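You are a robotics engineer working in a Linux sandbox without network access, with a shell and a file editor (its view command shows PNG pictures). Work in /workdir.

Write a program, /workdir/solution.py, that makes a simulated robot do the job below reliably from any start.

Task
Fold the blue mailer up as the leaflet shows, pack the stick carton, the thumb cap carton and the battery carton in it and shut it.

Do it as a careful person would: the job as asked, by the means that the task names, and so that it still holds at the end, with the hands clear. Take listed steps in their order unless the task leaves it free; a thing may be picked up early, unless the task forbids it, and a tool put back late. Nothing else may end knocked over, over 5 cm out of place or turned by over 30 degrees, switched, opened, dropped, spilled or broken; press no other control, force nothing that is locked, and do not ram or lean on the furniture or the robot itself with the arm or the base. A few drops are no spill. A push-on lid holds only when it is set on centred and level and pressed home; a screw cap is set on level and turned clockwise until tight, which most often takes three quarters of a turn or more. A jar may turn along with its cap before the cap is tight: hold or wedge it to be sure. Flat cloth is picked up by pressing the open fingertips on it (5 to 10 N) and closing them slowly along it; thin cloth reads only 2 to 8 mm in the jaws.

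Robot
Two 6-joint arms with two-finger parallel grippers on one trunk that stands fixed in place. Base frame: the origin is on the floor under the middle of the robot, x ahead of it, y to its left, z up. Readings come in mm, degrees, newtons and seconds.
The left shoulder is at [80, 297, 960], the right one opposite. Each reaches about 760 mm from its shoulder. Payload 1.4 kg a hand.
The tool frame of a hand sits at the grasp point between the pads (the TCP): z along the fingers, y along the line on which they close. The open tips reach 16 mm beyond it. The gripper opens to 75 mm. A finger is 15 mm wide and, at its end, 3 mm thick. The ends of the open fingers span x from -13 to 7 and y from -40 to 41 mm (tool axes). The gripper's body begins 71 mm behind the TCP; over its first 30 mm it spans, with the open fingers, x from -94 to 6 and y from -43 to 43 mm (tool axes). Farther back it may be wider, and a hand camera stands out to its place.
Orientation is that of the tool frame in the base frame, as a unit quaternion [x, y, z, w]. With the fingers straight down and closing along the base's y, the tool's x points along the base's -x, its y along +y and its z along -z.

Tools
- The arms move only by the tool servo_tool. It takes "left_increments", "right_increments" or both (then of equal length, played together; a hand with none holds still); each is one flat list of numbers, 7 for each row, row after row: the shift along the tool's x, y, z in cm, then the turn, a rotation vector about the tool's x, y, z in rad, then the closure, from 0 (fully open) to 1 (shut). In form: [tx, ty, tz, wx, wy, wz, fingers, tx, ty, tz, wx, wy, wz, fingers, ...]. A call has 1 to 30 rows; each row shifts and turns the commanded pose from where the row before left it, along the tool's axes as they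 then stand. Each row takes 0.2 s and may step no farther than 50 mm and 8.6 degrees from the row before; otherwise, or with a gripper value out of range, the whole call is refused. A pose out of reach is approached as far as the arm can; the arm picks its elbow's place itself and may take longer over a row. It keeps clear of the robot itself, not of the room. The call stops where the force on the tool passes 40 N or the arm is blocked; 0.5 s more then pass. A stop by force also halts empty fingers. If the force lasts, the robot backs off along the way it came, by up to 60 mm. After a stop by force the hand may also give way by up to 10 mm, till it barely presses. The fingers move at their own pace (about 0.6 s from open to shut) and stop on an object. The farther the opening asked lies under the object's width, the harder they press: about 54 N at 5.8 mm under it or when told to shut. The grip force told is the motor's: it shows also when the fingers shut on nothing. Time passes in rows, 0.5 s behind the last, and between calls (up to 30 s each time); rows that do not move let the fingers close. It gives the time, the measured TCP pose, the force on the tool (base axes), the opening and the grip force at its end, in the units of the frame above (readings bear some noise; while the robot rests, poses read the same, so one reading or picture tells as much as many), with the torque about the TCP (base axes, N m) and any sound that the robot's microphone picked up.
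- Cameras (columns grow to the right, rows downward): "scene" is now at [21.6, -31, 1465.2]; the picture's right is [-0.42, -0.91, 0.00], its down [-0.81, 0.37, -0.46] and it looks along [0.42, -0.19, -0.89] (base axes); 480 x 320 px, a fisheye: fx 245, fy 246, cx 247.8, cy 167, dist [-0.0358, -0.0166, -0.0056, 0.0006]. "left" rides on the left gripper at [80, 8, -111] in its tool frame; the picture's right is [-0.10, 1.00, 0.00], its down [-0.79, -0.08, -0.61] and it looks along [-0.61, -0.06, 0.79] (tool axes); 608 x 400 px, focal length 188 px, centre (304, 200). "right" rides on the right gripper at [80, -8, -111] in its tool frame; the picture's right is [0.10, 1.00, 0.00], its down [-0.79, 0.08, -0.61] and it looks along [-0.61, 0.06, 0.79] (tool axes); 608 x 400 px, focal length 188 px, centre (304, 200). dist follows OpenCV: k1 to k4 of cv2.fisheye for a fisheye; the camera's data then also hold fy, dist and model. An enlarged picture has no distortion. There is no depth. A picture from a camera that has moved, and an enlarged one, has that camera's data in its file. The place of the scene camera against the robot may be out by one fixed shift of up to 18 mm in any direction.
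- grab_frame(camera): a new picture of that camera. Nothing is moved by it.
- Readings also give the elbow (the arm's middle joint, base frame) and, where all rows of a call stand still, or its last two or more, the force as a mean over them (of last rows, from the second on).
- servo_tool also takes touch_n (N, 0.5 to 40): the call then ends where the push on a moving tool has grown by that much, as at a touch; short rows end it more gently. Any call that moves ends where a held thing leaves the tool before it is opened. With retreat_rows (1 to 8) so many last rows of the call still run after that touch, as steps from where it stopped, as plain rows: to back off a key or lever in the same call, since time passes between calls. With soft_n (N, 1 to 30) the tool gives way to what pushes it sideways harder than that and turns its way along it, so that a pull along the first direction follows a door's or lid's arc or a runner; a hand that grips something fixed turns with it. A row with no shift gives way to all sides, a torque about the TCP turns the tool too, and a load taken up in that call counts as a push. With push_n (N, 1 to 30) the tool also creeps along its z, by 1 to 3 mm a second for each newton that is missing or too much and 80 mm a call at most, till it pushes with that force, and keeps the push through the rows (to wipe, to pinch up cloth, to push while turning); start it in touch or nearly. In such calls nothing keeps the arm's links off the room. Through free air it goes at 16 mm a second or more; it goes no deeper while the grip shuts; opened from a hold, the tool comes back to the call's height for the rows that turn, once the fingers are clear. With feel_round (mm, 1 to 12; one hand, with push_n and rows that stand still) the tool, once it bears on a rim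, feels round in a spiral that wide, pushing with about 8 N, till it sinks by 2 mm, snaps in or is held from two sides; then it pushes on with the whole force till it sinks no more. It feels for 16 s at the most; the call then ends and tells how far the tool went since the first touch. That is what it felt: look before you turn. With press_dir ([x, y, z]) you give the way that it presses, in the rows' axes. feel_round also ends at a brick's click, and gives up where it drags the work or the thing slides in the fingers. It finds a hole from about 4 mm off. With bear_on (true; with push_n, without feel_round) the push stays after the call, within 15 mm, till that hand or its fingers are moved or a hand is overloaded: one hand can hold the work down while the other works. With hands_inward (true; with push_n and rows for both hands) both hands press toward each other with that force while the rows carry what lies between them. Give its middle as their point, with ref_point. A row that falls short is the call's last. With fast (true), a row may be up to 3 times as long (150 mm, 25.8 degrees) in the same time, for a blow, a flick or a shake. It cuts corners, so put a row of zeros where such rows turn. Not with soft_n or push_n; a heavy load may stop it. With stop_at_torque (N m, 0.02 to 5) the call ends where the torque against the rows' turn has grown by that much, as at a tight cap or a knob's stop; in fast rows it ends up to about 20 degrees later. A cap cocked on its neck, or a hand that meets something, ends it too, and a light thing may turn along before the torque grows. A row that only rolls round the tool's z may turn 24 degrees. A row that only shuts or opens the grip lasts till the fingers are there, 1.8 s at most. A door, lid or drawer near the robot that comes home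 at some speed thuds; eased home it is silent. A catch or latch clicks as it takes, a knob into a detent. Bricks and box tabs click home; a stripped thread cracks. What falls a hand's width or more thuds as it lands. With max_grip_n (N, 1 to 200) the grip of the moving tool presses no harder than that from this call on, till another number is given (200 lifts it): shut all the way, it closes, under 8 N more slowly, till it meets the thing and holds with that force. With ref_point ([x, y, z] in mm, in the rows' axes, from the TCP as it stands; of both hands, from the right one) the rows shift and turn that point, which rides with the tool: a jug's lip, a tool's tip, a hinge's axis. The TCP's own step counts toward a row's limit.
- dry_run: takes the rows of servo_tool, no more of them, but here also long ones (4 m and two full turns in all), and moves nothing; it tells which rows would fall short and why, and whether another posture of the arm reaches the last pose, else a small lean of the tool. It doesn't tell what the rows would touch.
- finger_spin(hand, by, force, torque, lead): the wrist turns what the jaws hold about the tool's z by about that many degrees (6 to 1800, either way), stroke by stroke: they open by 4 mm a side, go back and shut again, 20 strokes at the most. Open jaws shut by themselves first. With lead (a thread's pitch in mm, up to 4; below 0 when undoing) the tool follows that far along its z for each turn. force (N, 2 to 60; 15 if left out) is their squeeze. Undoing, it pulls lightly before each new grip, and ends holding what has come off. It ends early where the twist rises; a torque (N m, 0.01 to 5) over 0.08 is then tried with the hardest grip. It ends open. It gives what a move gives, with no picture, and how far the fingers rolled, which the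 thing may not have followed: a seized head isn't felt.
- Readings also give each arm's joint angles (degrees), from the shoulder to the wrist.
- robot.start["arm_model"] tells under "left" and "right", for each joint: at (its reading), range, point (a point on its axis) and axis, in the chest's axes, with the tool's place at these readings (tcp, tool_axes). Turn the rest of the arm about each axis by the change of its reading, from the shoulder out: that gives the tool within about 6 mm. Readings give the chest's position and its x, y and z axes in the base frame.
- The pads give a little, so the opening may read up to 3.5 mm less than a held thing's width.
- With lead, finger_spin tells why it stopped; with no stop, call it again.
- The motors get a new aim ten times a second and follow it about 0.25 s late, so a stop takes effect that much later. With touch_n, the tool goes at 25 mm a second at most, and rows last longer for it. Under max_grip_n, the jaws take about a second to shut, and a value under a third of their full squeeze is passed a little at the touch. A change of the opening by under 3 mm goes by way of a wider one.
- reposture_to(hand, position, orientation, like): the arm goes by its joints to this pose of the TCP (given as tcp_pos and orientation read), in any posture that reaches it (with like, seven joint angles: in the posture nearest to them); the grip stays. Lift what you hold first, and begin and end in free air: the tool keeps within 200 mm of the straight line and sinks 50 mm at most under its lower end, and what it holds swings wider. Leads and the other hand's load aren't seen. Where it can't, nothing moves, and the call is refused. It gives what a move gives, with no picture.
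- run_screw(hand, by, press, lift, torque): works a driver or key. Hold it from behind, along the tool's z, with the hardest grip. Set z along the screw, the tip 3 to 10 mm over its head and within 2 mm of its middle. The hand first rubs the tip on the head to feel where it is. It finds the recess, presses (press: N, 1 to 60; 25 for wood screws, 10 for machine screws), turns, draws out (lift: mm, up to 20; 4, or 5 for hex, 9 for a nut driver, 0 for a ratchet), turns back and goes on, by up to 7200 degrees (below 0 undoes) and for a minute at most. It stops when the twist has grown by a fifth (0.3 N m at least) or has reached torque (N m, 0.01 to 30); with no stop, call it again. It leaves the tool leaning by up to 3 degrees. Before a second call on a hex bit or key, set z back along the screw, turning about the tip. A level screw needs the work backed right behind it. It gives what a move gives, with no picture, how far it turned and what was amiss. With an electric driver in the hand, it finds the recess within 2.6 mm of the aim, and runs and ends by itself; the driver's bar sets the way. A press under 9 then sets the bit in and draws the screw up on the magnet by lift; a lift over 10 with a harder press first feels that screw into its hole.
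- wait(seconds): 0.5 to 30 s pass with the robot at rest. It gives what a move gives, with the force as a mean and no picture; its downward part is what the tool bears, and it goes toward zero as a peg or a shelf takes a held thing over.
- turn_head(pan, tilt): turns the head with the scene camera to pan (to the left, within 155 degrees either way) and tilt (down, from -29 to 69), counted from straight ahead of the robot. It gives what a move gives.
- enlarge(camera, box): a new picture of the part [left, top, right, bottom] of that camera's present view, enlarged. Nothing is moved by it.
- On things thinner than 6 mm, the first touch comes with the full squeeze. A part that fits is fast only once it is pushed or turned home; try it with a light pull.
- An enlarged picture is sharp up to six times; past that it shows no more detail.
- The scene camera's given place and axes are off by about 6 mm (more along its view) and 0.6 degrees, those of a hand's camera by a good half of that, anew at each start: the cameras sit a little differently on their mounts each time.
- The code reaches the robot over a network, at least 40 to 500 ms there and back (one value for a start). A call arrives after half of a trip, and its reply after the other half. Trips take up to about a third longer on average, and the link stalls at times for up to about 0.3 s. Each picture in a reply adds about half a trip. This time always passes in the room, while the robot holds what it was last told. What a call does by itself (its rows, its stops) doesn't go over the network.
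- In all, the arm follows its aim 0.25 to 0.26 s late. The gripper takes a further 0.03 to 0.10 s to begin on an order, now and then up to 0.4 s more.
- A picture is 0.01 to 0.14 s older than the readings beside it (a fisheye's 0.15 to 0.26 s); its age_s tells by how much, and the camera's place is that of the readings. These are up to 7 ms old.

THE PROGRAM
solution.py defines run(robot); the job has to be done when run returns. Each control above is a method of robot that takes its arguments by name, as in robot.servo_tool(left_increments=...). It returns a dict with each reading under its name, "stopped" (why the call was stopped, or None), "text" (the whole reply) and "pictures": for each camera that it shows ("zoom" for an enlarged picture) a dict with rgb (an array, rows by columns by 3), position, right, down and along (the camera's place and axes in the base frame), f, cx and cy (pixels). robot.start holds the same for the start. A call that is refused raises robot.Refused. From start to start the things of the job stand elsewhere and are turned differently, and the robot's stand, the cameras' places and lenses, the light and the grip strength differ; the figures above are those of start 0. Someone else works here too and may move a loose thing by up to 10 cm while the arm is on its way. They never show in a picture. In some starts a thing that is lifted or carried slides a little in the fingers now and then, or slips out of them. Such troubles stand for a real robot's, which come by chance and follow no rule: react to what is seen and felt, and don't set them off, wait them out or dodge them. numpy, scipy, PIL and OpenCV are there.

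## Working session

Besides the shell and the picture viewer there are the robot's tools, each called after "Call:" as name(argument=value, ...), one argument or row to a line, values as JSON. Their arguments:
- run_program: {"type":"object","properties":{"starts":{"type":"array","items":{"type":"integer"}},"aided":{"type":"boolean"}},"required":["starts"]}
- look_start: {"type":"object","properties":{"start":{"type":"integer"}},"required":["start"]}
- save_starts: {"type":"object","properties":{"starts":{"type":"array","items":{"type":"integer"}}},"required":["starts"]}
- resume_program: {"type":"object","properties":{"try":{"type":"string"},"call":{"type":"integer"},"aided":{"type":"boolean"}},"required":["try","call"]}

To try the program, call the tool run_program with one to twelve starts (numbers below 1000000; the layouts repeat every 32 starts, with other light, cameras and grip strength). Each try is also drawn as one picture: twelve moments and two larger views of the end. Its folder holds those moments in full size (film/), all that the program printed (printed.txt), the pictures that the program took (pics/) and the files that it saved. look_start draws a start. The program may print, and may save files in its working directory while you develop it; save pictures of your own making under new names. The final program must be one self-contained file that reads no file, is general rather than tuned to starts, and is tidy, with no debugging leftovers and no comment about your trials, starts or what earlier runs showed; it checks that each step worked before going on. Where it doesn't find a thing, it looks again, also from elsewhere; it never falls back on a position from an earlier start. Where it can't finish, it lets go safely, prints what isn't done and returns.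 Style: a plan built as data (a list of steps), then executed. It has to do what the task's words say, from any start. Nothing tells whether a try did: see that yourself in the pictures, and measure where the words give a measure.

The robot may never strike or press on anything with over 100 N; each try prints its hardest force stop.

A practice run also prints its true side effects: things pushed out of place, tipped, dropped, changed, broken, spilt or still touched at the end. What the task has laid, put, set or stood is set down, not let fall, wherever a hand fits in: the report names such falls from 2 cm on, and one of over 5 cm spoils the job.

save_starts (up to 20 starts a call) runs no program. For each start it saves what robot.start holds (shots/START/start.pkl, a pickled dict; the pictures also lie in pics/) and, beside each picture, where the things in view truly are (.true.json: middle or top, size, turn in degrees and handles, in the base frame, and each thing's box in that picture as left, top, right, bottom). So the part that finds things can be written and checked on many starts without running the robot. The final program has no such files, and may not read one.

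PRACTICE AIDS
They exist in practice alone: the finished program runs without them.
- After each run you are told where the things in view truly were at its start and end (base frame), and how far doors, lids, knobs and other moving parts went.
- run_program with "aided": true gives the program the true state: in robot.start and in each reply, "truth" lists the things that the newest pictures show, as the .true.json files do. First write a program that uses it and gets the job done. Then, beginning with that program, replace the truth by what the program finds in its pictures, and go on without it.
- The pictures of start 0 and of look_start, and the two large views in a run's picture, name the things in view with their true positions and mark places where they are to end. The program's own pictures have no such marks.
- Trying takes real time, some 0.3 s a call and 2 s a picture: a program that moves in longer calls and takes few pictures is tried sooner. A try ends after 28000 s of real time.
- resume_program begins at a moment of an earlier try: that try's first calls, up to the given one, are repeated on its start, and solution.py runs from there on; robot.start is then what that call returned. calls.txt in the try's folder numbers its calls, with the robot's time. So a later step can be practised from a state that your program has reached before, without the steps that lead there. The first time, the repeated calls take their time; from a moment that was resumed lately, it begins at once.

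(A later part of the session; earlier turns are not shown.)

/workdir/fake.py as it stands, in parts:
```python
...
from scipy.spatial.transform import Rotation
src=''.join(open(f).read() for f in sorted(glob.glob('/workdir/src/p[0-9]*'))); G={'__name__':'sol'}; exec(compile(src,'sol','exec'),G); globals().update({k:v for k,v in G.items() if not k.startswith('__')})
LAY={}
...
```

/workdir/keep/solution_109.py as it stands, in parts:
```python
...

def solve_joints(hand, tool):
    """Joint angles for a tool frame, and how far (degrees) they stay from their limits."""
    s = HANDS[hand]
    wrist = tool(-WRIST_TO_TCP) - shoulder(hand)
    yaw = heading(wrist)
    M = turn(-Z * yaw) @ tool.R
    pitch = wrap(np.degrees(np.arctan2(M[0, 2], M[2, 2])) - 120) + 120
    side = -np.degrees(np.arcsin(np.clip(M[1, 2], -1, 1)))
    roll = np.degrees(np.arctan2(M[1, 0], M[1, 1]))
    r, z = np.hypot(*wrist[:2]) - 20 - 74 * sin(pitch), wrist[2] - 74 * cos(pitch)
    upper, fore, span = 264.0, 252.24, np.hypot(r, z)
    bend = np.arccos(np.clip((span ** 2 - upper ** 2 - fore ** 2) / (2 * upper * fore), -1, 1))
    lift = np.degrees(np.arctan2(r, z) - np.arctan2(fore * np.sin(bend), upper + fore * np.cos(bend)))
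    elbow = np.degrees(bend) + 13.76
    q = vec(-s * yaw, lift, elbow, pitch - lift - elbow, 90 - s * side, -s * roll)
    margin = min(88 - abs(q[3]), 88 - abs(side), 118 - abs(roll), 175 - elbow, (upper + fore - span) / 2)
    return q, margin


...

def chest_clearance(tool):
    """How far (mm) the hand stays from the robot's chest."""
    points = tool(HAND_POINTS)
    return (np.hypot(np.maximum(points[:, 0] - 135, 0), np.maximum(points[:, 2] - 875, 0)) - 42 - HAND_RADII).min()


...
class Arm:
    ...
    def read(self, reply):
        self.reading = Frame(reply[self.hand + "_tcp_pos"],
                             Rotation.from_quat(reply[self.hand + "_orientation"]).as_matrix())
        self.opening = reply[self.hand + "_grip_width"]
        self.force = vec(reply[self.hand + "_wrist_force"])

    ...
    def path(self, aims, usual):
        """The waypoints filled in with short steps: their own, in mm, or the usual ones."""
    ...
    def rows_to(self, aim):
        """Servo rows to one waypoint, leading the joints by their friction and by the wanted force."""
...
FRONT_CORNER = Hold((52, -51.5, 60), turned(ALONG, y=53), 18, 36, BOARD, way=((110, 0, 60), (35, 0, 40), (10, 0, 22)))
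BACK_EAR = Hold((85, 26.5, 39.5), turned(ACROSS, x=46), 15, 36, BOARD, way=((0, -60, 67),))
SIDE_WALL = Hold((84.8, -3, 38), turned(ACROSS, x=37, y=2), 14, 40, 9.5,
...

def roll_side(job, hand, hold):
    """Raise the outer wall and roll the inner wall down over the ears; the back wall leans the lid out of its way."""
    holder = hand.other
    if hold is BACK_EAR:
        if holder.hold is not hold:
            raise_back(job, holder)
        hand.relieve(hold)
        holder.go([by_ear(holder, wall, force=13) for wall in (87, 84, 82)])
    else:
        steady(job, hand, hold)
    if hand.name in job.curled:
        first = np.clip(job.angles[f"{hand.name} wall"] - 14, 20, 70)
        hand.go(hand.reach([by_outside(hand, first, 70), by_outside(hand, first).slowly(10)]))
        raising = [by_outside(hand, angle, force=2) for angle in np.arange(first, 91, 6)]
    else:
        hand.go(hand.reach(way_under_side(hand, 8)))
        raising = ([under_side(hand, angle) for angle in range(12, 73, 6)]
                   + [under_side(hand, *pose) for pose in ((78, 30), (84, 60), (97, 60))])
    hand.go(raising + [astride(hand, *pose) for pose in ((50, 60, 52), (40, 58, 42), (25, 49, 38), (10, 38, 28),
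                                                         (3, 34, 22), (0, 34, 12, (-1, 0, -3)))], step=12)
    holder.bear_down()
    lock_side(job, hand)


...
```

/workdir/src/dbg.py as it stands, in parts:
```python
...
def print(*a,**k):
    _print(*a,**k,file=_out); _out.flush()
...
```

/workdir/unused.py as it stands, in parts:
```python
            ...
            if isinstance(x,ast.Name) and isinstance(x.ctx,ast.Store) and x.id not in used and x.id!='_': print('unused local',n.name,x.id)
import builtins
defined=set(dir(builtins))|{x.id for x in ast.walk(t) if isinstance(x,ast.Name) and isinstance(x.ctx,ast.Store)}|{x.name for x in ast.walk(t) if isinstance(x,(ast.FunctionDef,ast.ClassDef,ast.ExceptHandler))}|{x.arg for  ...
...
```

```bash
cd /workdir && cat > x17.py <<'E'
import glob,pickle,zlib,io,sys,numpy as np
G={'__name__':'sol'}; exec(open('keep/solution_109.py').read(),G)
class U(pickle.Unpickler):
    def persistent_load(s,p): return None if p=='spy' else G[p]
    def find_class(s,m,n): return G[n] if n in G and not m.startswith(('numpy','scipy','builtins')) else super().find_class(m,n)
def load(f): return U(io.BytesIO(zlib.decompress(open(f,'rb').read())))
for d in sorted(glob.glob('runs/10[78]_start*')):
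    try: job=load(d+'/st_15.pkl').load()[0]
    except Exception as e: print(d,repr(e)[:80]); continue
    out=[]
    def move(ways,step=30,grip=None):
        for h,aims in ways.items():
            arm=job.body.arms[h]; worst=None
            for a in arm.path(aims,step):
                arm.rows_to(a); q,m=G['solve_joints'](h,arm.command); c=G['chest_clearance'](arm.command)
                if worst is None or m<worst[0]: worst=(m,q,c)
            out.append(f"{h[0]}{worst[0]:.0f}")
            if d.endswith('131'): print(h,worst[1].round(),worst[0].round(),worst[2].round())
    job.body.move=move; job.look=lambda *a:None; G['lock_side']=lambda *a:None
    job.body.arms['right'].opening=2.2
    G['roll_side'](job,job.left,G['BACK_EAR'])
    print(d[5:],job.box.p.round(),' '.join(out))
E
python3 x17.py
```

```text
107_start103 [404.  17. 740.] r47 r51 l32 l24 r47
107_start104 [385.  18. 740.] r45 r49 l28 l28 r45
107_start105 [411.  23. 740.] r49 r53 l28 l22 r49
107_start111 [385.  12. 740.] r48 r52 l29 l30 r48
107_start112 [409.  23. 740.] r47 r52 l29 l27 r47
107_start117 [402.  16. 740.] r47 r51 l26 l27 r47
107_start122 [399.  22. 740.] r46 r51 l27 l24 r46
107_start125 [402.  13. 740.] r49 r54 l29 l30 r49
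107_start127 [431.  27. 740.] r46 r50 l29 l29 r46
107_start68 [420.   0. 740.] r47 r52 l32 l30 r47
107_start83 [408.  12. 740.] r45 r49 l29 l27 r45
107_start94 [411.  19. 740.] r49 r53 l26 l25 r49
108_start125 [400.  13. 740.] r49 r53 l29 l29 r49
108_start129 [414.  19. 740.] r47 r51 l28 l28 r47
108_start130 [410.  -1. 740.] r49 r53 l30 l27 r49
right [ 43.  32. 129.  -8. 115.  31.] 46.0 41.0
right [ 41.  32. 124.  -3. 113.  31.] 51.0 56.0
left [-26.  29. 128.  10.  33.  -3.] 31.0 71.0
left [  9.  19. 152. -46.  61.  43.] 23.0 64.0
right [ 43.  32. 129.  -8. 115.  31.] 46.0 41.0
108_start131 [406.  22. 740.] r46 r51 l31 l23 r46
108_start138 [403.  36. 740.] r48 r53 l29 l25 r48
108_start141 [417.  16. 740.] r49 r53 l27 l26 r49
108_start145 [398.  38. 740.] r45 r50 l29 l25 r45
108_start148 [394.  12. 740.] r50 r55 l27 l29 r50
108_start150 [401.  26. 740.] r47 r51 l27 l22 r47
108_start151 [387.  10. 740.] r47 r52 l29 l25 r47
108_start152 [414.  16. 740.] r48 r52 l29 l28 r48
108_start68 [413.  -1. 740.] r45 r50 l32 l26 r45
```

```bash
cd /workdir && grep -E "^ *18\b" lay.txt; sed -n '/^# -* cartons/,/^def pack/p' src/p5_flat.py | head -215
```

```text
18 tab x372..948 y-118..648 M(490,212,14) s(467,-56)r475 t(732,42)r754 b(740,-56)r722
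# ----------------------------------------------------------------- cartons

PAD = vec(0, 0, 9)
CARTON_GRIP = 20
LEANING = {"lid": (-45, 30)}
BEDS = (vec(-27, 2, 3), vec(27, 2, 3), vec(0, 2, 20))


def distance(point):
    return np.linalg.norm((point - shoulder("right"))[:2])


def carton_grip(frame, pitch, opening=0, up=0):
    """The fingers across a carton, the hand leaning by pitch toward the carton's +x end."""
    return Aim(frame @ Frame((0, 0, 12 + up), turned(ALONG, y=pitch)) @ Frame(-PAD), opening, touch=PAD)


def pitches(arm, frame, up):
    """The leans at which the arm reaches a carton that lies so, and can raise it."""
    return [pitch for pitch in (*range(-10, 45, 5), 44, 47)
            if arm.margin([carton_grip(frame, pitch), carton_grip(frame, pitch, up=up)]) > 5]


def grips(arm, frame):
    """The ways of taking a carton that lies so: by which of its ends the hand stands, and its lean."""
    return [(end, pitch) for end in (0, 180) for pitch in pitches(arm, frame @ Frame(R=turn(Z * end)), 50)]


def choose_grip(takes, puts):
    """The best pair of a way of taking and a lean for setting down; they may differ a little."""
    options = [(3 * abs(put - pitch) + abs(pitch - 27), end, pitch, put) for end, pitch in takes for put in puts
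               if abs(put - pitch) <= 17]
    return min(options)[1:] if options else None


def pick_up(job, carton, end, pitch):
    hand = job.right

    def grip(opening, up=0):
        return carton_grip(carton.frame @ Frame(R=turn(Z * end)), pitch, opening, up)

    wide = carton.size[1] + 26
    hand.go(hand.reach([grip(wide, 50)] * 2), grip=FULL_GRIP)
    look_again(job, carton)
    hand.go([grip(wide, 25), grip(wide).slowly(8)])
    hand.go([grip(0)] * 6, grip=CARTON_GRIP)
    if abs(hand.arm.opening - carton.size[2]) < 4:
        across = carton.frame.R[:, 1] * np.sign(carton.frame.R[:, 1] @ (0.5, 1, 0))
        over = grip(OPENING, 20).shifted(55 * across)
        hand.go([grip(OPENING)] * 4 + [grip(OPENING, 20), over.slowly(8), over.shifted(40 * Z)], grip=FULL_GRIP)
        raise Failed(f"the {carton.name} stood on its edge")
    check_held(hand, carton)
    job.carried = (carton, carton.frame @ Frame(R=turn(Z * end)), pitch)
    hand.go([grip(0, 40).slowly(15)])
    check_held(hand, carton)


def look_again(job, carton):
    """See with the hand's camera that the carton still lies where it did."""
    seen = carton.fit(job.body.picture("right"), carton.frame.p, job.table)
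    if seen is None or np.linalg.norm(seen.p - carton.frame.p) > 15:
        raise Failed(f"the {carton.name} is not where it was")
    carton.frame = level_frame(*seen.p, heading(carton.frame.R[:, 0])
                               + wrap(heading(seen.R[:, 0]) - heading(carton.frame.R[:, 0]), 180))


def check_held(hand, carton):
    if abs(hand.arm.opening - carton.size[1]) > 6:
        raise Failed(f"the {carton.name} is not in the fingers")


def work_area(job):
    """The cells of the table that the blank or a low hand will pass over."""
    stations = [job.box, flat_station(job), tilt_station(job)]
    area = job.table.under_blank([a.toward(b, share) for a, b in zip(stations, stations[1:])
                                  for share in np.linspace(0, 1, 30)])
    for station in (tilt_station(job), front_station(job), work_station(job)):
        job.table.fill(area, station([(0, -110, 0), (340, -110, 0), (340, 62, 0), (0, 62, 0)]))
    return cv2.dilate(area, cv2.getStructuringElement(cv2.MORPH_ELLIPSE, (7, 7)))


def overlaps(job, area, carton, frame, grown=(0, 0)):
    return job.table.sample(area, frame(carton.footprint(grown))).any()


def under_others(job, carton):
    area = np.zeros(job.table.SHAPE, np.uint8)
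    for other in job.cartons:
        if other is not carton and other not in job.packed:
            job.table.fill(area, other.frame(other.outline((6, 6))))
    return area


def lower(hand, carton, place, put, pitch):
    """Carry the carton to a place and lower it; if something else lies there, raise it again and give False."""
    above, down = (carton_grip(place, put, up=up) for up in (45, carton.size[0] / 2 * sin(abs(put - pitch))))
    hand.go(hand.reach([above]))
    check_held(hand, carton)
    hand.go([down.shifted(Z * 22), down.shifted(Z * 8).slowly(), down.slowly(2), down.shifted(STILL, -Z)])
    if hand.miss()[2] > 9:
        hand.go([above])
        return False
    return True


def leave(job, carton, place, put):
    """Open the fingers from a carton that stands on the table, and rise."""
    hand, wide = job.right, carton.size[1] + 14
    carton.frame, job.carried = place, None
    hand.go([hand.arm.aim.opened(wide)] * 3 + [carton_grip(place, put, wide, 50)], grip=FULL_GRIP)


def put_back(job):
    """Set the carton that is being carried down where it was taken from."""
    hand, (carton, place, pitch) = job.right, job.carried
    job.carried = None
    check_held(hand, carton)
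    x, _, z = job.box.inverse()(hand.arm.tool.p)
    if x < 200 and job.angles["back"]:
        risen = Aim(hand.arm.tool).shifted(Z * max(0, 112 - z))
        hand.go([risen.slowly(12), risen.shifted(job.box.R @ vec(205 - x, -20, 0))])
    lower(hand, carton, place, pitch, pitch)
    leave(job, carton, place, pitch)


def carry_aside(job, carton, within=np.inf):
    """Carry a carton to the nearest place out of the work's way; False if there is none to be reached."""
    hand, table = job.right, job.table
    takes, taken, barred = grips(hand.arm, carton.frame), under_others(job, carton), job.work_area | 1 - table.top
    spots = [vec(x, y, table.height) for x in np.arange(table.front + 40, 720, 6)
             for y in np.arange(table.right + 24, table.right + 200, 12)]
    for place in (level_frame(*spot, 180) for spot in sorted(spots, key=distance) if distance(spot) < within):
        if takes and not overlaps(job, barred, carton, place) and not overlaps(job, taken, carton, place, (0, 16)):
            choice = choose_grip(takes, pitches(hand.arm, place, 45))
            if choice:
                break
    else:
        return False
    end, pitch, put = choice
    pick_up(job, carton, end, pitch)
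    if lower(hand, carton, place, put, pitch):
        leave(job, carton, place, put)
    else:
        put_back(job)
    return True


def draw_near(job, carton, mailer):
    """Hook a finger over a carton that lies too far off to be gripped, and slide it nearer; False if it can't be."""
    hand, start = job.right, carton.frame
    out = heading(start.p - shoulder("right"))
    barred = under_others(job, carton) | mailer | 1 - job.table.top
    shifts = [length * vec(cos(out + aside), sin(out + aside), 0) for length in range(-50, -240, -15)
              for aside in (0, 15, -15, 30, -30, 45, 60)]
    for shift in shifts:
        if grips(hand.arm, Frame(start.p + 0.8 * shift, start.R)) and not any(
                overlaps(job, barred, carton, Frame(start.p + share * shift, start.R)) for share in (0.4, 0.7, 1)):
            break
    else:
        return False

    def touching(beyond, tilt, share=0.0, force=0, up=0):
        outward = lean(out, 90)
        edge = (carton.size[:2] / 2 / np.maximum(np.abs(outward @ carton.frame.R)[:2], 0.01)).min()
        sunk = max(0, beyond) * cos(tilt + 13) / sin(tilt + 13)
        point = carton.frame.p + (edge + beyond) * outward + share * shift + Z * (carton.size[2] - sunk + up)
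        return Aim(Frame(point, tool_axes(lean(out, tilt), lean(out - 90, 90))) @ Frame(-TIP), 0,
                   force * (0.4 * unit(shift) - Z))

    poses = [(beyond, tilt) for beyond in (15, -8, -16, -24) for tilt in range(42, 64, 3)
             if hand.arm.margin([touching(beyond, tilt), touching(beyond, tilt, up=45)]) > 4]
    if not poses:
        return False
    pose = poses[0]
    stroke = 1 if pose[0] > 0 else min(1, 45 / np.linalg.norm(shift))
    hand.go(hand.reach([touching(*pose, up=45)] * 2))
    look_again(job, carton)
    hand.go([touching(*pose, up=12), touching(*pose).slowly(), touching(*pose, 0, 3)]
            + [touching(*pose, share, 3).slowly(10) for share in (0.05, stroke)]
            + [touching(*pose, stroke)] * 2 + [touching(*pose, stroke - 0.05, up=55)])
    return True


def find_cartons(job):
    """The cartons that are not packed yet, as they lie now, the nearest first."""
    for hand in job.hands:
        hand.park()
    cartons = [carton for carton in job.cartons if carton not in job.packed]
    for carton in cartons:
        job.look_for(carton)
    return sorted(cartons, key=lambda carton: distance(carton.frame.p))


def clear_cartons(job):
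    """Move the cartons that are in the work's way to the side of the table."""
    job.work_area = work_area(job)
    core = cv2.erode(job.work_area, np.ones((5, 5)))
    for _ in range(12):
        cartons = find_cartons(job)
        misplaced = [carton for carton in cartons if overlaps(job, core, carton, carton.frame)]
        if not misplaced:
            return
        blank = job.table.under_blank([job.box])
        if not (any(carry_aside(job, carton) for carton in misplaced)
                or any(draw_near(job, carton, blank) for carton in misplaced if not grips(job.right.arm, carton.frame))
                or any(carry_aside(job, carton, distance(carton.frame.p) - 10) for carton in cartons)):
            break
    raise Failed("there is no room for the cartons")


def note_packed(job):
    """Count as packed each carton of whose colour a wide patch shows in the box's opening."""
    job.right.park()
    job.look(LEANING)
    view = job.body.close_up(job.box((0, 0, 40)), 130)
```

View /workdir/shots/18/pics/000_scene.png

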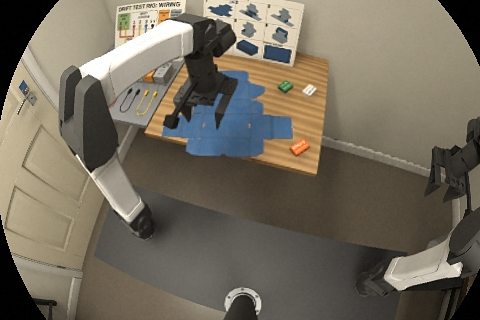

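```bash
cd /workdir && md5sum solution.py keep/solution_109.py && wc -l solution.py src/p* && ls runs | tail -5
```

```text
5702b9c24d60291d412a00af9ba6dd50  solution.py
5702b9c24d60291d412a00af9ba6dd50  keep/solution_109.py
  2030 solution.py
   156 src/p0_geom.py
   224 src/p1_arm.py
   396 src/p2_vision.py
    44 src/p3_calib.py
   222 src/p4_job.py
   359 src/p5_flat.py
   516 src/p6_fold.py
   113 src/p7_plan.py
  4060 total
109_start167
109_start168
109_start169
109_start170
109_start171
```

```bash
cd /workdir && cat src/p1_arm* src/p7_plan*
```

```text
# -------------------------------------------------------------------- arms

STIFFNESS = np.radians([80, 80, 80, 15, 10, 10])
TRAIL = vec(0.22, 0.75, 0.45, 0.33, 0.45, 0.38)
SAG = vec(0, 0.1, 0.1, 0.45, 0.15, 0)


class Aim:
    """A waypoint: a tool frame, the opening and the force that the fingertips are to give."""

    def __init__(self, tool, opening=0.0, force=(0, 0, 0), touch=TIP, step=None):
        self.tool, self.opening, self.force = tool, float(opening), np.array(force, float)
        self.touch, self.step = np.array(touch, float), step

    def slowly(self, step=4):
        return Aim(self.tool, self.opening, self.force, self.touch, step)

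    def toward(self, other, share):
        return Aim(self.tool.toward(other.tool, share), self.opening + share * (other.opening - self.opening),
                   self.force + share * (other.force - self.force), self.touch + share * (other.touch - self.touch))

    def shifted(self, shift, force=(0, 0, 0)):
        return Aim(Frame(self.tool.p + shift, self.tool.R), self.opening, force, self.touch)

    def opened(self, opening):
        return Aim(self.tool, opening, self.force, self.touch)


class Arm:
    """One arm: what it reads, what it was told, and how both differ from where it truly is."""

    def __init__(self, hand, reply):
        self.hand = hand
        self.errors, self.sightings = np.zeros(18), []
        self.read(reply)
        self.settle()

    def read(self, reply):
        self.reading = Frame(reply[self.hand + "_tcp_pos"],
                             Rotation.from_quat(reply[self.hand + "_orientation"]).as_matrix())
        self.opening = reply[self.hand + "_grip_width"]
        self.force = vec(reply[self.hand + "_wrist_force"])

    def settle(self):
        """Take the measured pose as the commanded one, as the robot does after a stop."""
        self.command = self.reading
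        self.aim = Aim(self.tool, getattr(self, "aim", self).opening)
        self.joints = solve_joints(self.hand, self.reading)[0]
        self.slack, self.sure = np.zeros(6), False

    def base_error(self, errors):
        pivot = shoulder(self.hand)
        return Frame(pivot + errors[:3], turn(errors[3:6])) @ Frame(-pivot)

    def true_tool(self, reading, errors):
        q = solve_joints(self.hand, reading)[0]
        q = q + errors[6:12] + SAG * gravity_torques(*chain(self.hand, q))
        return self.base_error(errors) @ chain(self.hand, q)[0]

    def mount_error(self, errors):
        return Frame(errors[12:15], turn(errors[15:18]))

    @property
    def tool(self):
        return self.true_tool(self.reading, self.errors)

    def camera_error(self):
        return self.tool @ self.mount_error(self.errors) @ self.reading.inverse()

    def joints_for(self, tool):
        q, margin = solve_joints(self.hand, self.base_error(self.errors).inverse() @ tool)
        return q - self.errors[6:12] - SAG * gravity_torques(*chain(self.hand, q)), margin

    def margin(self, aims):
        room = []
        for aim in aims:
            q, margin = self.joints_for(aim.tool)
            tool = chain(self.hand, q)[0]
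            room.append(min(solve_joints(self.hand, tool)[1], chest_clearance(tool)) if margin > 0 else margin)
        return min(room)

    def swing(self, aim):
        """Waypoints to an aim along a straight line of the joints."""
        start, end = (solve_joints(self.hand, a.tool)[0] for a in (self.aim, aim))
        count = int(np.abs(end - start).max() / 6) + 1
        return [Aim(chain(self.hand, start + (end - start) * i / count)[0], aim.opening, step=45)
                for i in range(1, count)] + [aim]

    def path(self, aims, usual):
        """The waypoints filled in with short steps: their own, in mm, or the usual ones."""
        filled, last = [], self.aim
        for aim in aims:
            step = aim.step or usual
            angle = step / 5.5 if step > 33 else min(6, step / 3)
            length = max(np.linalg.norm(aim.tool.p - last.tool.p) / step,
                         np.linalg.norm(turn_of(last.tool.R.T @ aim.tool.R)) / angle,
                         np.linalg.norm(aim.force - last.force) / 5)
            count = max(1, int(np.ceil(length - 1e-6)))
            filled += [last.toward(aim, (i + 1) / count) for i in range(count)]
            last = aim
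        return filled

    def rows_to(self, aim):
        """Servo rows to one waypoint, leading the joints by their friction and by the wanted force."""
        q = self.joints_for(aim.tool)[0]
        tool, points, axes = chain(self.hand, q)
        self.slack = np.clip(self.slack + 2 * (q - self.joints), -TRAIL, TRAIL)
        lead = joint_torques(points, axes, tool(aim.touch), aim.force) / STIFFNESS
        goal = chain(self.hand, q + self.slack + lead)[0]
        size = max(np.linalg.norm(goal.p - self.command.p) / 48,
                   np.linalg.norm(turn_of(self.command.R.T @ goal.R)) / 8.4)
        count, start, rows = max(1, int(np.ceil(size))), self.command, []
        for i in range(count):
            following = start.toward(goal, (i + 1) / count)
            step = self.command.inverse() @ following
            rows.append([*step.p / 10, *np.radians(turn_of(step.R)), np.clip(1 - aim.opening / OPENING, 0, 1)])
            self.command = following
        self.aim, self.joints = aim, q
        return rows


class Body:
    """The robot with both arms and its cameras."""

    def __init__(self, robot):
        self.robot = robot
        self.arms = {hand: Arm(hand, robot.start) for hand in HANDS}
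        self.head_error = Frame()
        self.gains = {camera: np.ones(3) for camera in ("scene", *HANDS)}
        self.reply, self.wide, self.clicks = robot.start, None, 0

    def ask(self, control, **arguments):
        try:
            return getattr(self.robot, control)(**arguments)
        except self.robot.Refused as refusal:
            self.settle()
            raise Failed(str(refusal))

    def call(self, control, **arguments):
        self.reply = self.ask(control, **arguments)
        self.clicks += "heard: click" in self.reply["text"]
        for arm in self.arms.values():
            arm.read(self.reply)

    def settle(self):
        for arm in self.arms.values():
            arm.settle()

    def wait(self, seconds):
        self.call("wait", seconds=seconds)

    def move(self, ways, step=30, grip=None):
        """Play lists of waypoints together, one list for each hand named."""
        paths = {hand: self.arms[hand].path(aims, step) for hand, aims in ways.items()}
        for _ in range(6):
            aims = {hand: arm.aim for hand, arm in self.arms.items()}
            reached = self.play(paths, grip)
            if reached is None:
                return
            self.settle()
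            if "left the tool" not in (self.reply["stopped"] or ""):
                break
            paths = {hand: paths[hand][reached:] or paths[hand][-1:] if hand in paths else [aims[hand]]
                     for hand in HANDS}
        raise Failed(self.reply["stopped"] or "a pose was out of reach")

    def play(self, paths, grip):
        """Send the rows of these paths; the number of the waypoint at which the robot stopped, if it did."""
        rows, owners = {hand: [] for hand in paths}, []
        for i in range(max(map(len, paths.values()))):
            for hand, path in paths.items():
                rows[hand] += self.arms[hand].rows_to(path[min(i, len(path) - 1)])
            owners += [i] * (max(map(len, rows.values())) - len(owners))
            for played in rows.values():
                played += [[0] * 6 + played[-1][6:]] * (len(owners) - len(played))
        for first in range(0, len(owners), 30):
            self.call("servo_tool", **({"max_grip_n": grip} if grip else {}), **{
                hand + "_increments": [float(v) for row in played[first:first + 30] for v in row]
                for hand, played in rows.items()})
            if self.reply["stopped"] or "out of reach" in self.reply["text"]:
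                row = re.search(r"row (\d+)", self.reply["stopped"] or self.reply["text"])
                return owners[min(first + int(row[1]) - 1, len(owners) - 1)] if row else 0
        return None

    def find_command(self, hand):
        """After a stop the commanded pose is known only roughly: come to rest from two sides and correct it."""
        arm, misses = self.arms[hand], []
        here = arm.aim
        for swing in (1.5, -1.5):
            aside = Aim(chain(hand, solve_joints(hand, here.tool)[0] + swing)[0], here.opening)
            self.move({hand: [aside, aside, here, here]})
            misses.append(arm.reading @ chain(hand, arm.joints)[0].inverse())
        arm.command, arm.sure = misses[0].toward(misses[1], 0.5) @ arm.command, True

    def picture(self, camera):
        error = self.head_error if camera == "scene" else self.arms[camera].camera_error()
        return View(self.ask("grab_frame", camera=camera)["pictures"][camera], error, self.gains[camera])

    def balanced_picture(self, camera):
        """A picture of the blank, after which this camera's colours are balanced."""
        view = self.picture(camera)
        gain = view.card_gain()
        self.gains[camera] = self.gains[camera] * gain
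        view.balance(gain)
        return view

    def face(self, pan, tilt):
        self.call("turn_head", pan=pan, tilt=tilt)
        self.wide = self.balanced_picture("scene")

    def close_up(self, point, radius):
        """An enlarged picture from the head of what lies within radius of a point."""
        middle = self.wide.project(point)
        half = self.wide.f * radius / np.linalg.norm(point - self.wide.frame.p)
        height, width = self.wide.rgb.shape[:2]
        box = np.clip(vec(middle - half, middle + half), 0, (width, height) * 2)
        data = self.ask("enlarge", camera="scene", box=[int(v) for v in box])["pictures"]["zoom"]
        return View(data, self.head_error, self.gains["scene"])

    def correct_head(self, change):
        self.head_error = change @ self.head_error
        self.wide.frame = change @ self.wide.frame


# ---------------------------------------------------------------- the plan

ATTEMPTS = 4


class Step:
    """One step of the plan.

    An action raises Failed if it sees or feels that it has not worked; check, if there is one, tests the outcome.
    Before another attempt, review takes a fresh look at whatever the failed one may have changed."""

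    def __init__(self, name, action, check, review):
        self.name, self.action, self.check, self.review = name, action, check, review


def make_plan(job):
    right, left = job.right, job.left

    def step(name, action, *arguments, check=None, review=lambda: None):
        return Step(name, lambda: action(job, *arguments), check, review)

    def fold(name, panel, least, action, *arguments, **doubts):
        return step(name, action, *arguments, check=lambda: job.angles[panel] >= least,
                    review=lambda: job.look({panel: (-30, 120), **doubts}))

    def roll(hand, hold, clicks):
        return step(f"roll the {hand.name} wall over", roll_side, hand, hold, check=lambda: job.body.clicks >= clicks,
                    review=lambda: job.look({f"{hand.name} {part}": (0, 110) for part in ("wall", "top", "inner")}))

    def packing(word, number):
        return step(f"pack the {word} carton", pack, number, check=lambda: len(job.packed) > number,
                    review=lambda: note_packed(job))

    return [
        step("find the blank", survey),
        step("calibrate the hands", calibrate_hands, OUTLOOKS[:4], check=lambda: calibrated(job)),
        step("clear the cartons away", clear_cartons),
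        step("lay the blank square", slide_blank, check=lambda: job.is_at(flat_station(job), 20, 6),
             review=job.look_at_blank),
        step("calibrate the hands at the work", calibrate_hands, OUTLOOKS, check=lambda: calibrated(job)),
        step("lift the front wall's edge", lift_front, review=job.look),
        step("raise the front wall", raise_front, review=lambda: review_front(job)),
        fold("fold the back wall up", "back", 52, fold_back),
        step("fold the front wall up", overfold_front, review=lambda: job.look({"back": (40, 95)})),
        *(fold(f"fold the {hand.name} {wall} ear in", f"{hand.name} {wall} ear", 55, fold_ear, hand, wall)
          for hand in (right, left) for wall in ("back", "front")),
        fold("loosen the left side flap", "left wall", 14, loosen_side, left, FRONT_END),
        step("set the back wall upright", raise_back, right,
             check=lambda: right.hold is BACK_EAR and job.angles["back"] >= 80,
             review=lambda: job.look({"back": (40, 100), "right back ear": (30, 120)})),
        roll(left, BACK_EAR, 1),
        fold("loosen the right side flap", "right wall", 14, loosen_side, right, SIDE_WALL),
        roll(right, SIDE_WALL, 2),
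        step("open the box wide", open_wide, review=lambda: job.look(LEANING)),
        step("stand the box for packing", stand_for_packing, check=lambda: job.is_at(packing_station(job), 20, 8),
             review=lambda: job.look(LEANING)),
        *(packing(word, number) for number, word in enumerate(("first", "second", "third"))),
        fold("fold the tuck flap", "tuck", 40, fold_tuck, **LEANING),
        *(fold(f"fold the {hand.name} wing", f"{hand.name} wing", 70, fold_wing, hand) for hand in (right, left)),
        step("tip the lid forward", tip_lid, check=lambda: lid_slope(job) >= 12, review=lambda: look_from_side(job)),
        step("shut the lid", shut_lid, check=lambda: lid_slope(job) >= 84, review=lambda: look_from_side(job)),
        step("take the hands away", lambda job: [hand.park() for hand in job.hands]),
    ]


def perform(job, step):
    """Try a step till its check passes; the reason if it never does."""
    for attempt in range(ATTEMPTS):
        try:
            for hand in job.hands:
                if not hand.hold:
                    hand.free()
            if attempt:
                step.review()
                if step.check and step.check():
                    return None
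            step.action()
            if not step.check or step.check():
                return None
            reason = "its check failed"
        except (Failed, ValueError) as failure:
            reason = str(failure)
            recover(job, let_go=attempt > 0)
    return reason


def recover(job, let_go=False):
    """Bring the hands that hold nothing, or both, out of the work."""
    if job.carried:
        try:
            put_back(job)
        except Failed:
            pass
    for hand in job.hands:
        if let_go or not hand.hold or not (hand.hold.thickness and hand.pinches(hand.hold.thickness)):
            for action in (hand.release, hand.back_off, hand.park)[not let_go:]:
                try:
                    action()
                except Failed:
                    continue


def run(robot):
    job = Job(robot)
    plan = make_plan(job)
    for number, step in enumerate(plan):
        reason = perform(job, step)
        if reason:
            recover(job, let_go=True)
            print(f"Could not {step.name}: {reason}.")
            print("Not done:", ", ".join(later.name for later in plan[number:]))
            return
    print("The mailer is folded, packed and shut.")
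```

```bash
cd /workdir && cat src/p5_flat.py
```

```text
# ---------------------------------------------------- looking and laying out

def flat_station(job):
    """The front wall's edge is to lie well on the table or well beyond its edge, so that a fingertip gets at it."""
    front = job.table.front - job.home[0]
    return job.station(min(372, front + 102), 50, 62, 205) if front > 258 else job.station(372, 50, 150, 205)


def tilt_station(job):
    return job.station(352, 60, -20, 205)


def front_station(job):
    return job.station(392, 50, 55, 205)


def work_station(job):
    return job.station(408, 15, 55, 150)


def packing_station(job):
    return job.station(413, 100, 70, 215) @ Frame(R=turn(Z * 22))


def closing_station(job):
    return job.station(398, 15, 42, 130)


def survey(job):
    for hand in job.hands:
        hand.park()
    job.body.face(*next(job.head_poses))
    job.look_at_blank()
    job.table.measure(job.body.picture("scene"))


def calibrate_hands(job, outlooks):
    """Let each hand's camera see the blank from several poses."""
    for hand in job.hands:
        for pose in outlooks:
            aim = outlook(hand.arm, job.box, *pose)
            if aim:
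                hand.go(hand.reach([aim, aim]))
                sight_blank(job.body, hand.arm, job.box)
        hand.park()
    job.home = np.mean([hand.arm.tool.p - hand.arm.reading.p for hand in job.hands], axis=0)


def calibrated(job):
    """The blank has stayed where it was, and both hands have seen it."""
    before = job.box
    job.look_at_blank()
    if not job.is_at(before, 3, 1):
        for hand in job.hands:
            hand.arm.sightings = [seen for seen in hand.arm.sightings if seen[0] is not before]
        return False
    return all(sum(seen[0] is before for seen in hand.arm.sightings) >= 2 for hand in job.hands)


def leftmost(blank):
    return max(blank(np.pad(panel.outline, ((0, 0), (0, 1))))[:, 1].max() for panel in PANELS.values())


def slide_stroke(job, end, pull):
    """Press a fingertip of each hand on the blank and slide it to a place; the share of the way that it fell short."""
    start = job.box
    middle = start.toward(end, 0.5)
    spots = {hand: middle.inverse()(middle((0, 30, BOARD)) - 100 * hand.side * Y) for hand in job.hands}

    def touching(hand, share, force=0, up=0, pull=0):
        point, way = start.toward(end, share)(spots[hand]) + up * Z, end(spots[hand]) - start(spots[hand])
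        out = (point - shoulder(hand.name)) * (1, 1, 0)
        R = tool_axes(lean(heading(out), np.interp(np.linalg.norm(out), (300, 650), (5, 42))), -out)
        push = pull * way / max(10, np.linalg.norm(way)) - force * Z
        return Aim(Frame(point, R) @ Frame(-HEEL), 0, push, HEEL)

    def way_left(blank):
        return sum(np.linalg.norm(end(spot) - blank(spot)) for spot in spots.values())

    job.together(lambda hand: hand.reach([touching(hand, 0, up=70), touching(hand, 0, up=12)])
                 + [touching(hand, 0, 1).slowly()] + [touching(hand, 0, 7)] * 2)
    job.together(lambda hand: [touching(hand, share, 7, pull=pull) for share in np.linspace(0, 1, 8)]
                 + [touching(hand, 1, 7, pull=pull), touching(hand, 1, 7), touching(hand, 1)], step=12)
    job.together(lambda hand: [touching(hand, 1, up=10), touching(hand, 1, up=70)])
    job.together(Hand.parking)
    job.box = end
    job.look_at_blank()
    return way_left(job.box) / way_left(start)


def slide_blank(job):
    """Slide and turn the blank to its place, stroke by stroke, keeping it from what lies on the table's left."""
    goal, pull = flat_station(job), 3
    for _ in range(8):
        if job.is_at(goal, 12, 3):
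            return
        end = job.box.toward(goal, min(1, 50 / (abs(turn_of(goal.R @ job.box.R.T)[2]) + 1e-6)))
        end.p[1] -= max(0, leftmost(end) - leftmost(goal))
        if slide_stroke(job, end, pull) > 0.55:
            pull = min(6, pull + 1.2)


# ----------------------------------------------------------------- cartons

PAD = vec(0, 0, 9)
CARTON_GRIP = 20
LEANING = {"lid": (-45, 30)}
BEDS = (vec(-27, 2, 3), vec(27, 2, 3), vec(0, 2, 20))


def distance(point):
    return np.linalg.norm((point - shoulder("right"))[:2])


def carton_grip(frame, pitch, opening=0, up=0):
    """The fingers across a carton, the hand leaning by pitch toward the carton's +x end."""
    return Aim(frame @ Frame((0, 0, 12 + up), turned(ALONG, y=pitch)) @ Frame(-PAD), opening, touch=PAD)


def pitches(arm, frame, up):
    """The leans at which the arm reaches a carton that lies so, and can raise it."""
    return [pitch for pitch in (*range(-10, 45, 5), 44, 47)
            if arm.margin([carton_grip(frame, pitch), carton_grip(frame, pitch, up=up)]) > 5]


def grips(arm, frame):
    """The ways of taking a carton that lies so: by which of its ends the hand stands, and its lean."""
    return [(end, pitch) for end in (0, 180) for pitch in pitches(arm, frame @ Frame(R=turn(Z * end)), 50)]


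def choose_grip(takes, puts):
    """The best pair of a way of taking and a lean for setting down; they may differ a little."""
    options = [(3 * abs(put - pitch) + abs(pitch - 27), end, pitch, put) for end, pitch in takes for put in puts
               if abs(put - pitch) <= 17]
    return min(options)[1:] if options else None


def pick_up(job, carton, end, pitch):
    hand = job.right

    def grip(opening, up=0):
        return carton_grip(carton.frame @ Frame(R=turn(Z * end)), pitch, opening, up)

    wide = carton.size[1] + 26
    hand.go(hand.reach([grip(wide, 50)] * 2), grip=FULL_GRIP)
    look_again(job, carton)
    hand.go([grip(wide, 25), grip(wide).slowly(8)])
    hand.go([grip(0)] * 6, grip=CARTON_GRIP)
    if abs(hand.arm.opening - carton.size[2]) < 4:
        across = carton.frame.R[:, 1] * np.sign(carton.frame.R[:, 1] @ (0.5, 1, 0))
        over = grip(OPENING, 20).shifted(55 * across)
        hand.go([grip(OPENING)] * 4 + [grip(OPENING, 20), over.slowly(8), over.shifted(40 * Z)], grip=FULL_GRIP)
        raise Failed(f"the {carton.name} stood on its edge")
    check_held(hand, carton)
    job.carried = (carton, carton.frame @ Frame(R=turn(Z * end)), pitch)
    hand.go([grip(0, 40).slowly(15)])
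    check_held(hand, carton)


def look_again(job, carton):
    """See with the hand's camera that the carton still lies where it did."""
    seen = carton.fit(job.body.picture("right"), carton.frame.p, job.table)
    if seen is None or np.linalg.norm(seen.p - carton.frame.p) > 15:
        raise Failed(f"the {carton.name} is not where it was")
    carton.frame = level_frame(*seen.p, heading(carton.frame.R[:, 0])
                               + wrap(heading(seen.R[:, 0]) - heading(carton.frame.R[:, 0]), 180))


def check_held(hand, carton):
    if abs(hand.arm.opening - carton.size[1]) > 6:
        raise Failed(f"the {carton.name} is not in the fingers")


def work_area(job):
    """The cells of the table that the blank or a low hand will pass over."""
    stations = [job.box, flat_station(job), tilt_station(job)]
    area = job.table.under_blank([a.toward(b, share) for a, b in zip(stations, stations[1:])
                                  for share in np.linspace(0, 1, 30)])
    for station in (tilt_station(job), front_station(job), work_station(job)):
        job.table.fill(area, station([(0, -110, 0), (340, -110, 0), (340, 62, 0), (0, 62, 0)]))
    return cv2.dilate(area, cv2.getStructuringElement(cv2.MORPH_ELLIPSE, (7, 7)))


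def overlaps(job, area, carton, frame, grown=(0, 0)):
    return job.table.sample(area, frame(carton.footprint(grown))).any()


def under_others(job, carton):
    area = np.zeros(job.table.SHAPE, np.uint8)
    for other in job.cartons:
        if other is not carton and other not in job.packed:
            job.table.fill(area, other.frame(other.outline((6, 6))))
    return area


def lower(hand, carton, place, put, pitch):
    """Carry the carton to a place and lower it; if something else lies there, raise it again and give False."""
    above, down = (carton_grip(place, put, up=up) for up in (45, carton.size[0] / 2 * sin(abs(put - pitch))))
    hand.go(hand.reach([above]))
    check_held(hand, carton)
    hand.go([down.shifted(Z * 22), down.shifted(Z * 8).slowly(), down.slowly(2), down.shifted(STILL, -Z)])
    if hand.miss()[2] > 9:
        hand.go([above])
        return False
    return True


def leave(job, carton, place, put):
    """Open the fingers from a carton that stands on the table, and rise."""
    hand, wide = job.right, carton.size[1] + 14
    carton.frame, job.carried = place, None
    hand.go([hand.arm.aim.opened(wide)] * 3 + [carton_grip(place, put, wide, 50)], grip=FULL_GRIP)


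def put_back(job):
    """Set the carton that is being carried down where it was taken from."""
    hand, (carton, place, pitch) = job.right, job.carried
    job.carried = None
    check_held(hand, carton)
    x, _, z = job.box.inverse()(hand.arm.tool.p)
    if x < 200 and job.angles["back"]:
        risen = Aim(hand.arm.tool).shifted(Z * max(0, 112 - z))
        hand.go([risen.slowly(12), risen.shifted(job.box.R @ vec(205 - x, -20, 0))])
    lower(hand, carton, place, pitch, pitch)
    leave(job, carton, place, pitch)


def carry_aside(job, carton, within=np.inf):
    """Carry a carton to the nearest place out of the work's way; False if there is none to be reached."""
    hand, table = job.right, job.table
    takes, taken, barred = grips(hand.arm, carton.frame), under_others(job, carton), job.work_area | 1 - table.top
    spots = [vec(x, y, table.height) for x in np.arange(table.front + 40, 720, 6)
             for y in np.arange(table.right + 24, table.right + 200, 12)]
    for place in (level_frame(*spot, 180) for spot in sorted(spots, key=distance) if distance(spot) < within):
        if takes and not overlaps(job, barred, carton, place) and not overlaps(job, taken, carton, place, (0, 16)):
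            choice = choose_grip(takes, pitches(hand.arm, place, 45))
            if choice:
                break
    else:
        return False
    end, pitch, put = choice
    pick_up(job, carton, end, pitch)
    if lower(hand, carton, place, put, pitch):
        leave(job, carton, place, put)
    else:
        put_back(job)
    return True


def draw_near(job, carton, mailer):
    """Hook a finger over a carton that lies too far off to be gripped, and slide it nearer; False if it can't be."""
    hand, start = job.right, carton.frame
    out = heading(start.p - shoulder("right"))
    barred = under_others(job, carton) | mailer | 1 - job.table.top
    shifts = [length * vec(cos(out + aside), sin(out + aside), 0) for length in range(-50, -240, -15)
              for aside in (0, 15, -15, 30, -30, 45, 60)]
    for shift in shifts:
        if grips(hand.arm, Frame(start.p + 0.8 * shift, start.R)) and not any(
                overlaps(job, barred, carton, Frame(start.p + share * shift, start.R)) for share in (0.4, 0.7, 1)):
            break
    else:
        return False

    def touching(beyond, tilt, share=0.0, force=0, up=0):
        outward = lean(out, 90)
        edge = (carton.size[:2] / 2 / np.maximum(np.abs(outward @ carton.frame.R)[:2], 0.01)).min()
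        sunk = max(0, beyond) * cos(tilt + 13) / sin(tilt + 13)
        point = carton.frame.p + (edge + beyond) * outward + share * shift + Z * (carton.size[2] - sunk + up)
        return Aim(Frame(point, tool_axes(lean(out, tilt), lean(out - 90, 90))) @ Frame(-TIP), 0,
                   force * (0.4 * unit(shift) - Z))

    poses = [(beyond, tilt) for beyond in (15, -8, -16, -24) for tilt in range(42, 64, 3)
             if hand.arm.margin([touching(beyond, tilt), touching(beyond, tilt, up=45)]) > 4]
    if not poses:
        return False
    pose = poses[0]
    stroke = 1 if pose[0] > 0 else min(1, 45 / np.linalg.norm(shift))
    hand.go(hand.reach([touching(*pose, up=45)] * 2))
    look_again(job, carton)
    hand.go([touching(*pose, up=12), touching(*pose).slowly(), touching(*pose, 0, 3)]
            + [touching(*pose, share, 3).slowly(10) for share in (0.05, stroke)]
            + [touching(*pose, stroke)] * 2 + [touching(*pose, stroke - 0.05, up=55)])
    return True


def find_cartons(job):
    """The cartons that are not packed yet, as they lie now, the nearest first."""
    for hand in job.hands:
        hand.park()
    cartons = [carton for carton in job.cartons if carton not in job.packed]
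    for carton in cartons:
        job.look_for(carton)
    return sorted(cartons, key=lambda carton: distance(carton.frame.p))


def clear_cartons(job):
    """Move the cartons that are in the work's way to the side of the table."""
    job.work_area = work_area(job)
    core = cv2.erode(job.work_area, np.ones((5, 5)))
    for _ in range(12):
        cartons = find_cartons(job)
        misplaced = [carton for carton in cartons if overlaps(job, core, carton, carton.frame)]
        if not misplaced:
            return
        blank = job.table.under_blank([job.box])
        if not (any(carry_aside(job, carton) for carton in misplaced)
                or any(draw_near(job, carton, blank) for carton in misplaced if not grips(job.right.arm, carton.frame))
                or any(carry_aside(job, carton, distance(carton.frame.p) - 10) for carton in cartons)):
            break
    raise Failed("there is no room for the cartons")


def note_packed(job):
    """Count as packed each carton of whose colour a wide patch shows in the box's opening."""
    job.right.park()
    job.look(LEANING)
    view = job.body.close_up(job.box((0, 0, 40)), 130)
    opening = job.box(np.moveaxis(np.mgrid[-76:77:2, -46:47:2, 72:73][..., 0], 0, -1))
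    for carton in job.cartons:
        patch = cv2.blur(view.sample(np.float32(view.carton(carton.colour, 0.65)), opening), (13, 13), borderType=0)
        if patch.max() > 0.5 and carton not in job.packed:
            job.packed.append(carton)


def pack(job, number):
    """Set the nearest carton down on the next bed in the box."""
    hand, bed = job.right, BEDS[number]

    def place(pitch):
        return job.box @ level_frame(*bed + 1.5 * (pitch - 30) * Y, -90)

    if len(job.packed) > number:
        return
    for _ in range(4):
        carton = find_cartons(job)[0]
        choice = choose_grip(grips(hand.arm, carton.frame),
                             [put for put in (20, 25, 30, 35) if put in pitches(hand.arm, place(put), 92 - bed[2])])
        if choice:
            break
        box = np.zeros(job.table.SHAPE, np.uint8)
        job.table.fill(box, job.box([(-110, -70, 0), (110, -70, 0), (110, 70, 0), (-110, 70, 0)]))
        if not (carry_aside(job, carton) or draw_near(job, carton, box)):
            break
    if not choice:
        raise Failed(f"the {carton.name} is out of reach")
    end, pitch, put = choice
    pick_up(job, carton, end, pitch)
    over = carton_grip(place(put), put, up=92 - bed[2])
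    beside = over.shifted(job.box.R @ vec(205 - bed[0], -20, 0))
    hand.go(hand.reach([beside, over]))
    check_held(hand, carton)
    down = carton_grip(place(put), put, up=1 + carton.size[0] / 2 * sin(abs(put - pitch)))
    wide = carton.size[1] + 6
    hand.go([down.shifted(Z * 15).slowly(12), down.shifted(Z * 6).slowly(), down.slowly(2)])
    job.carried = None
    hand.go([down.opened(wide)] * 3 + [over.opened(wide).slowly(12), beside.opened(wide)], grip=FULL_GRIP)
    note_packed(job)
```

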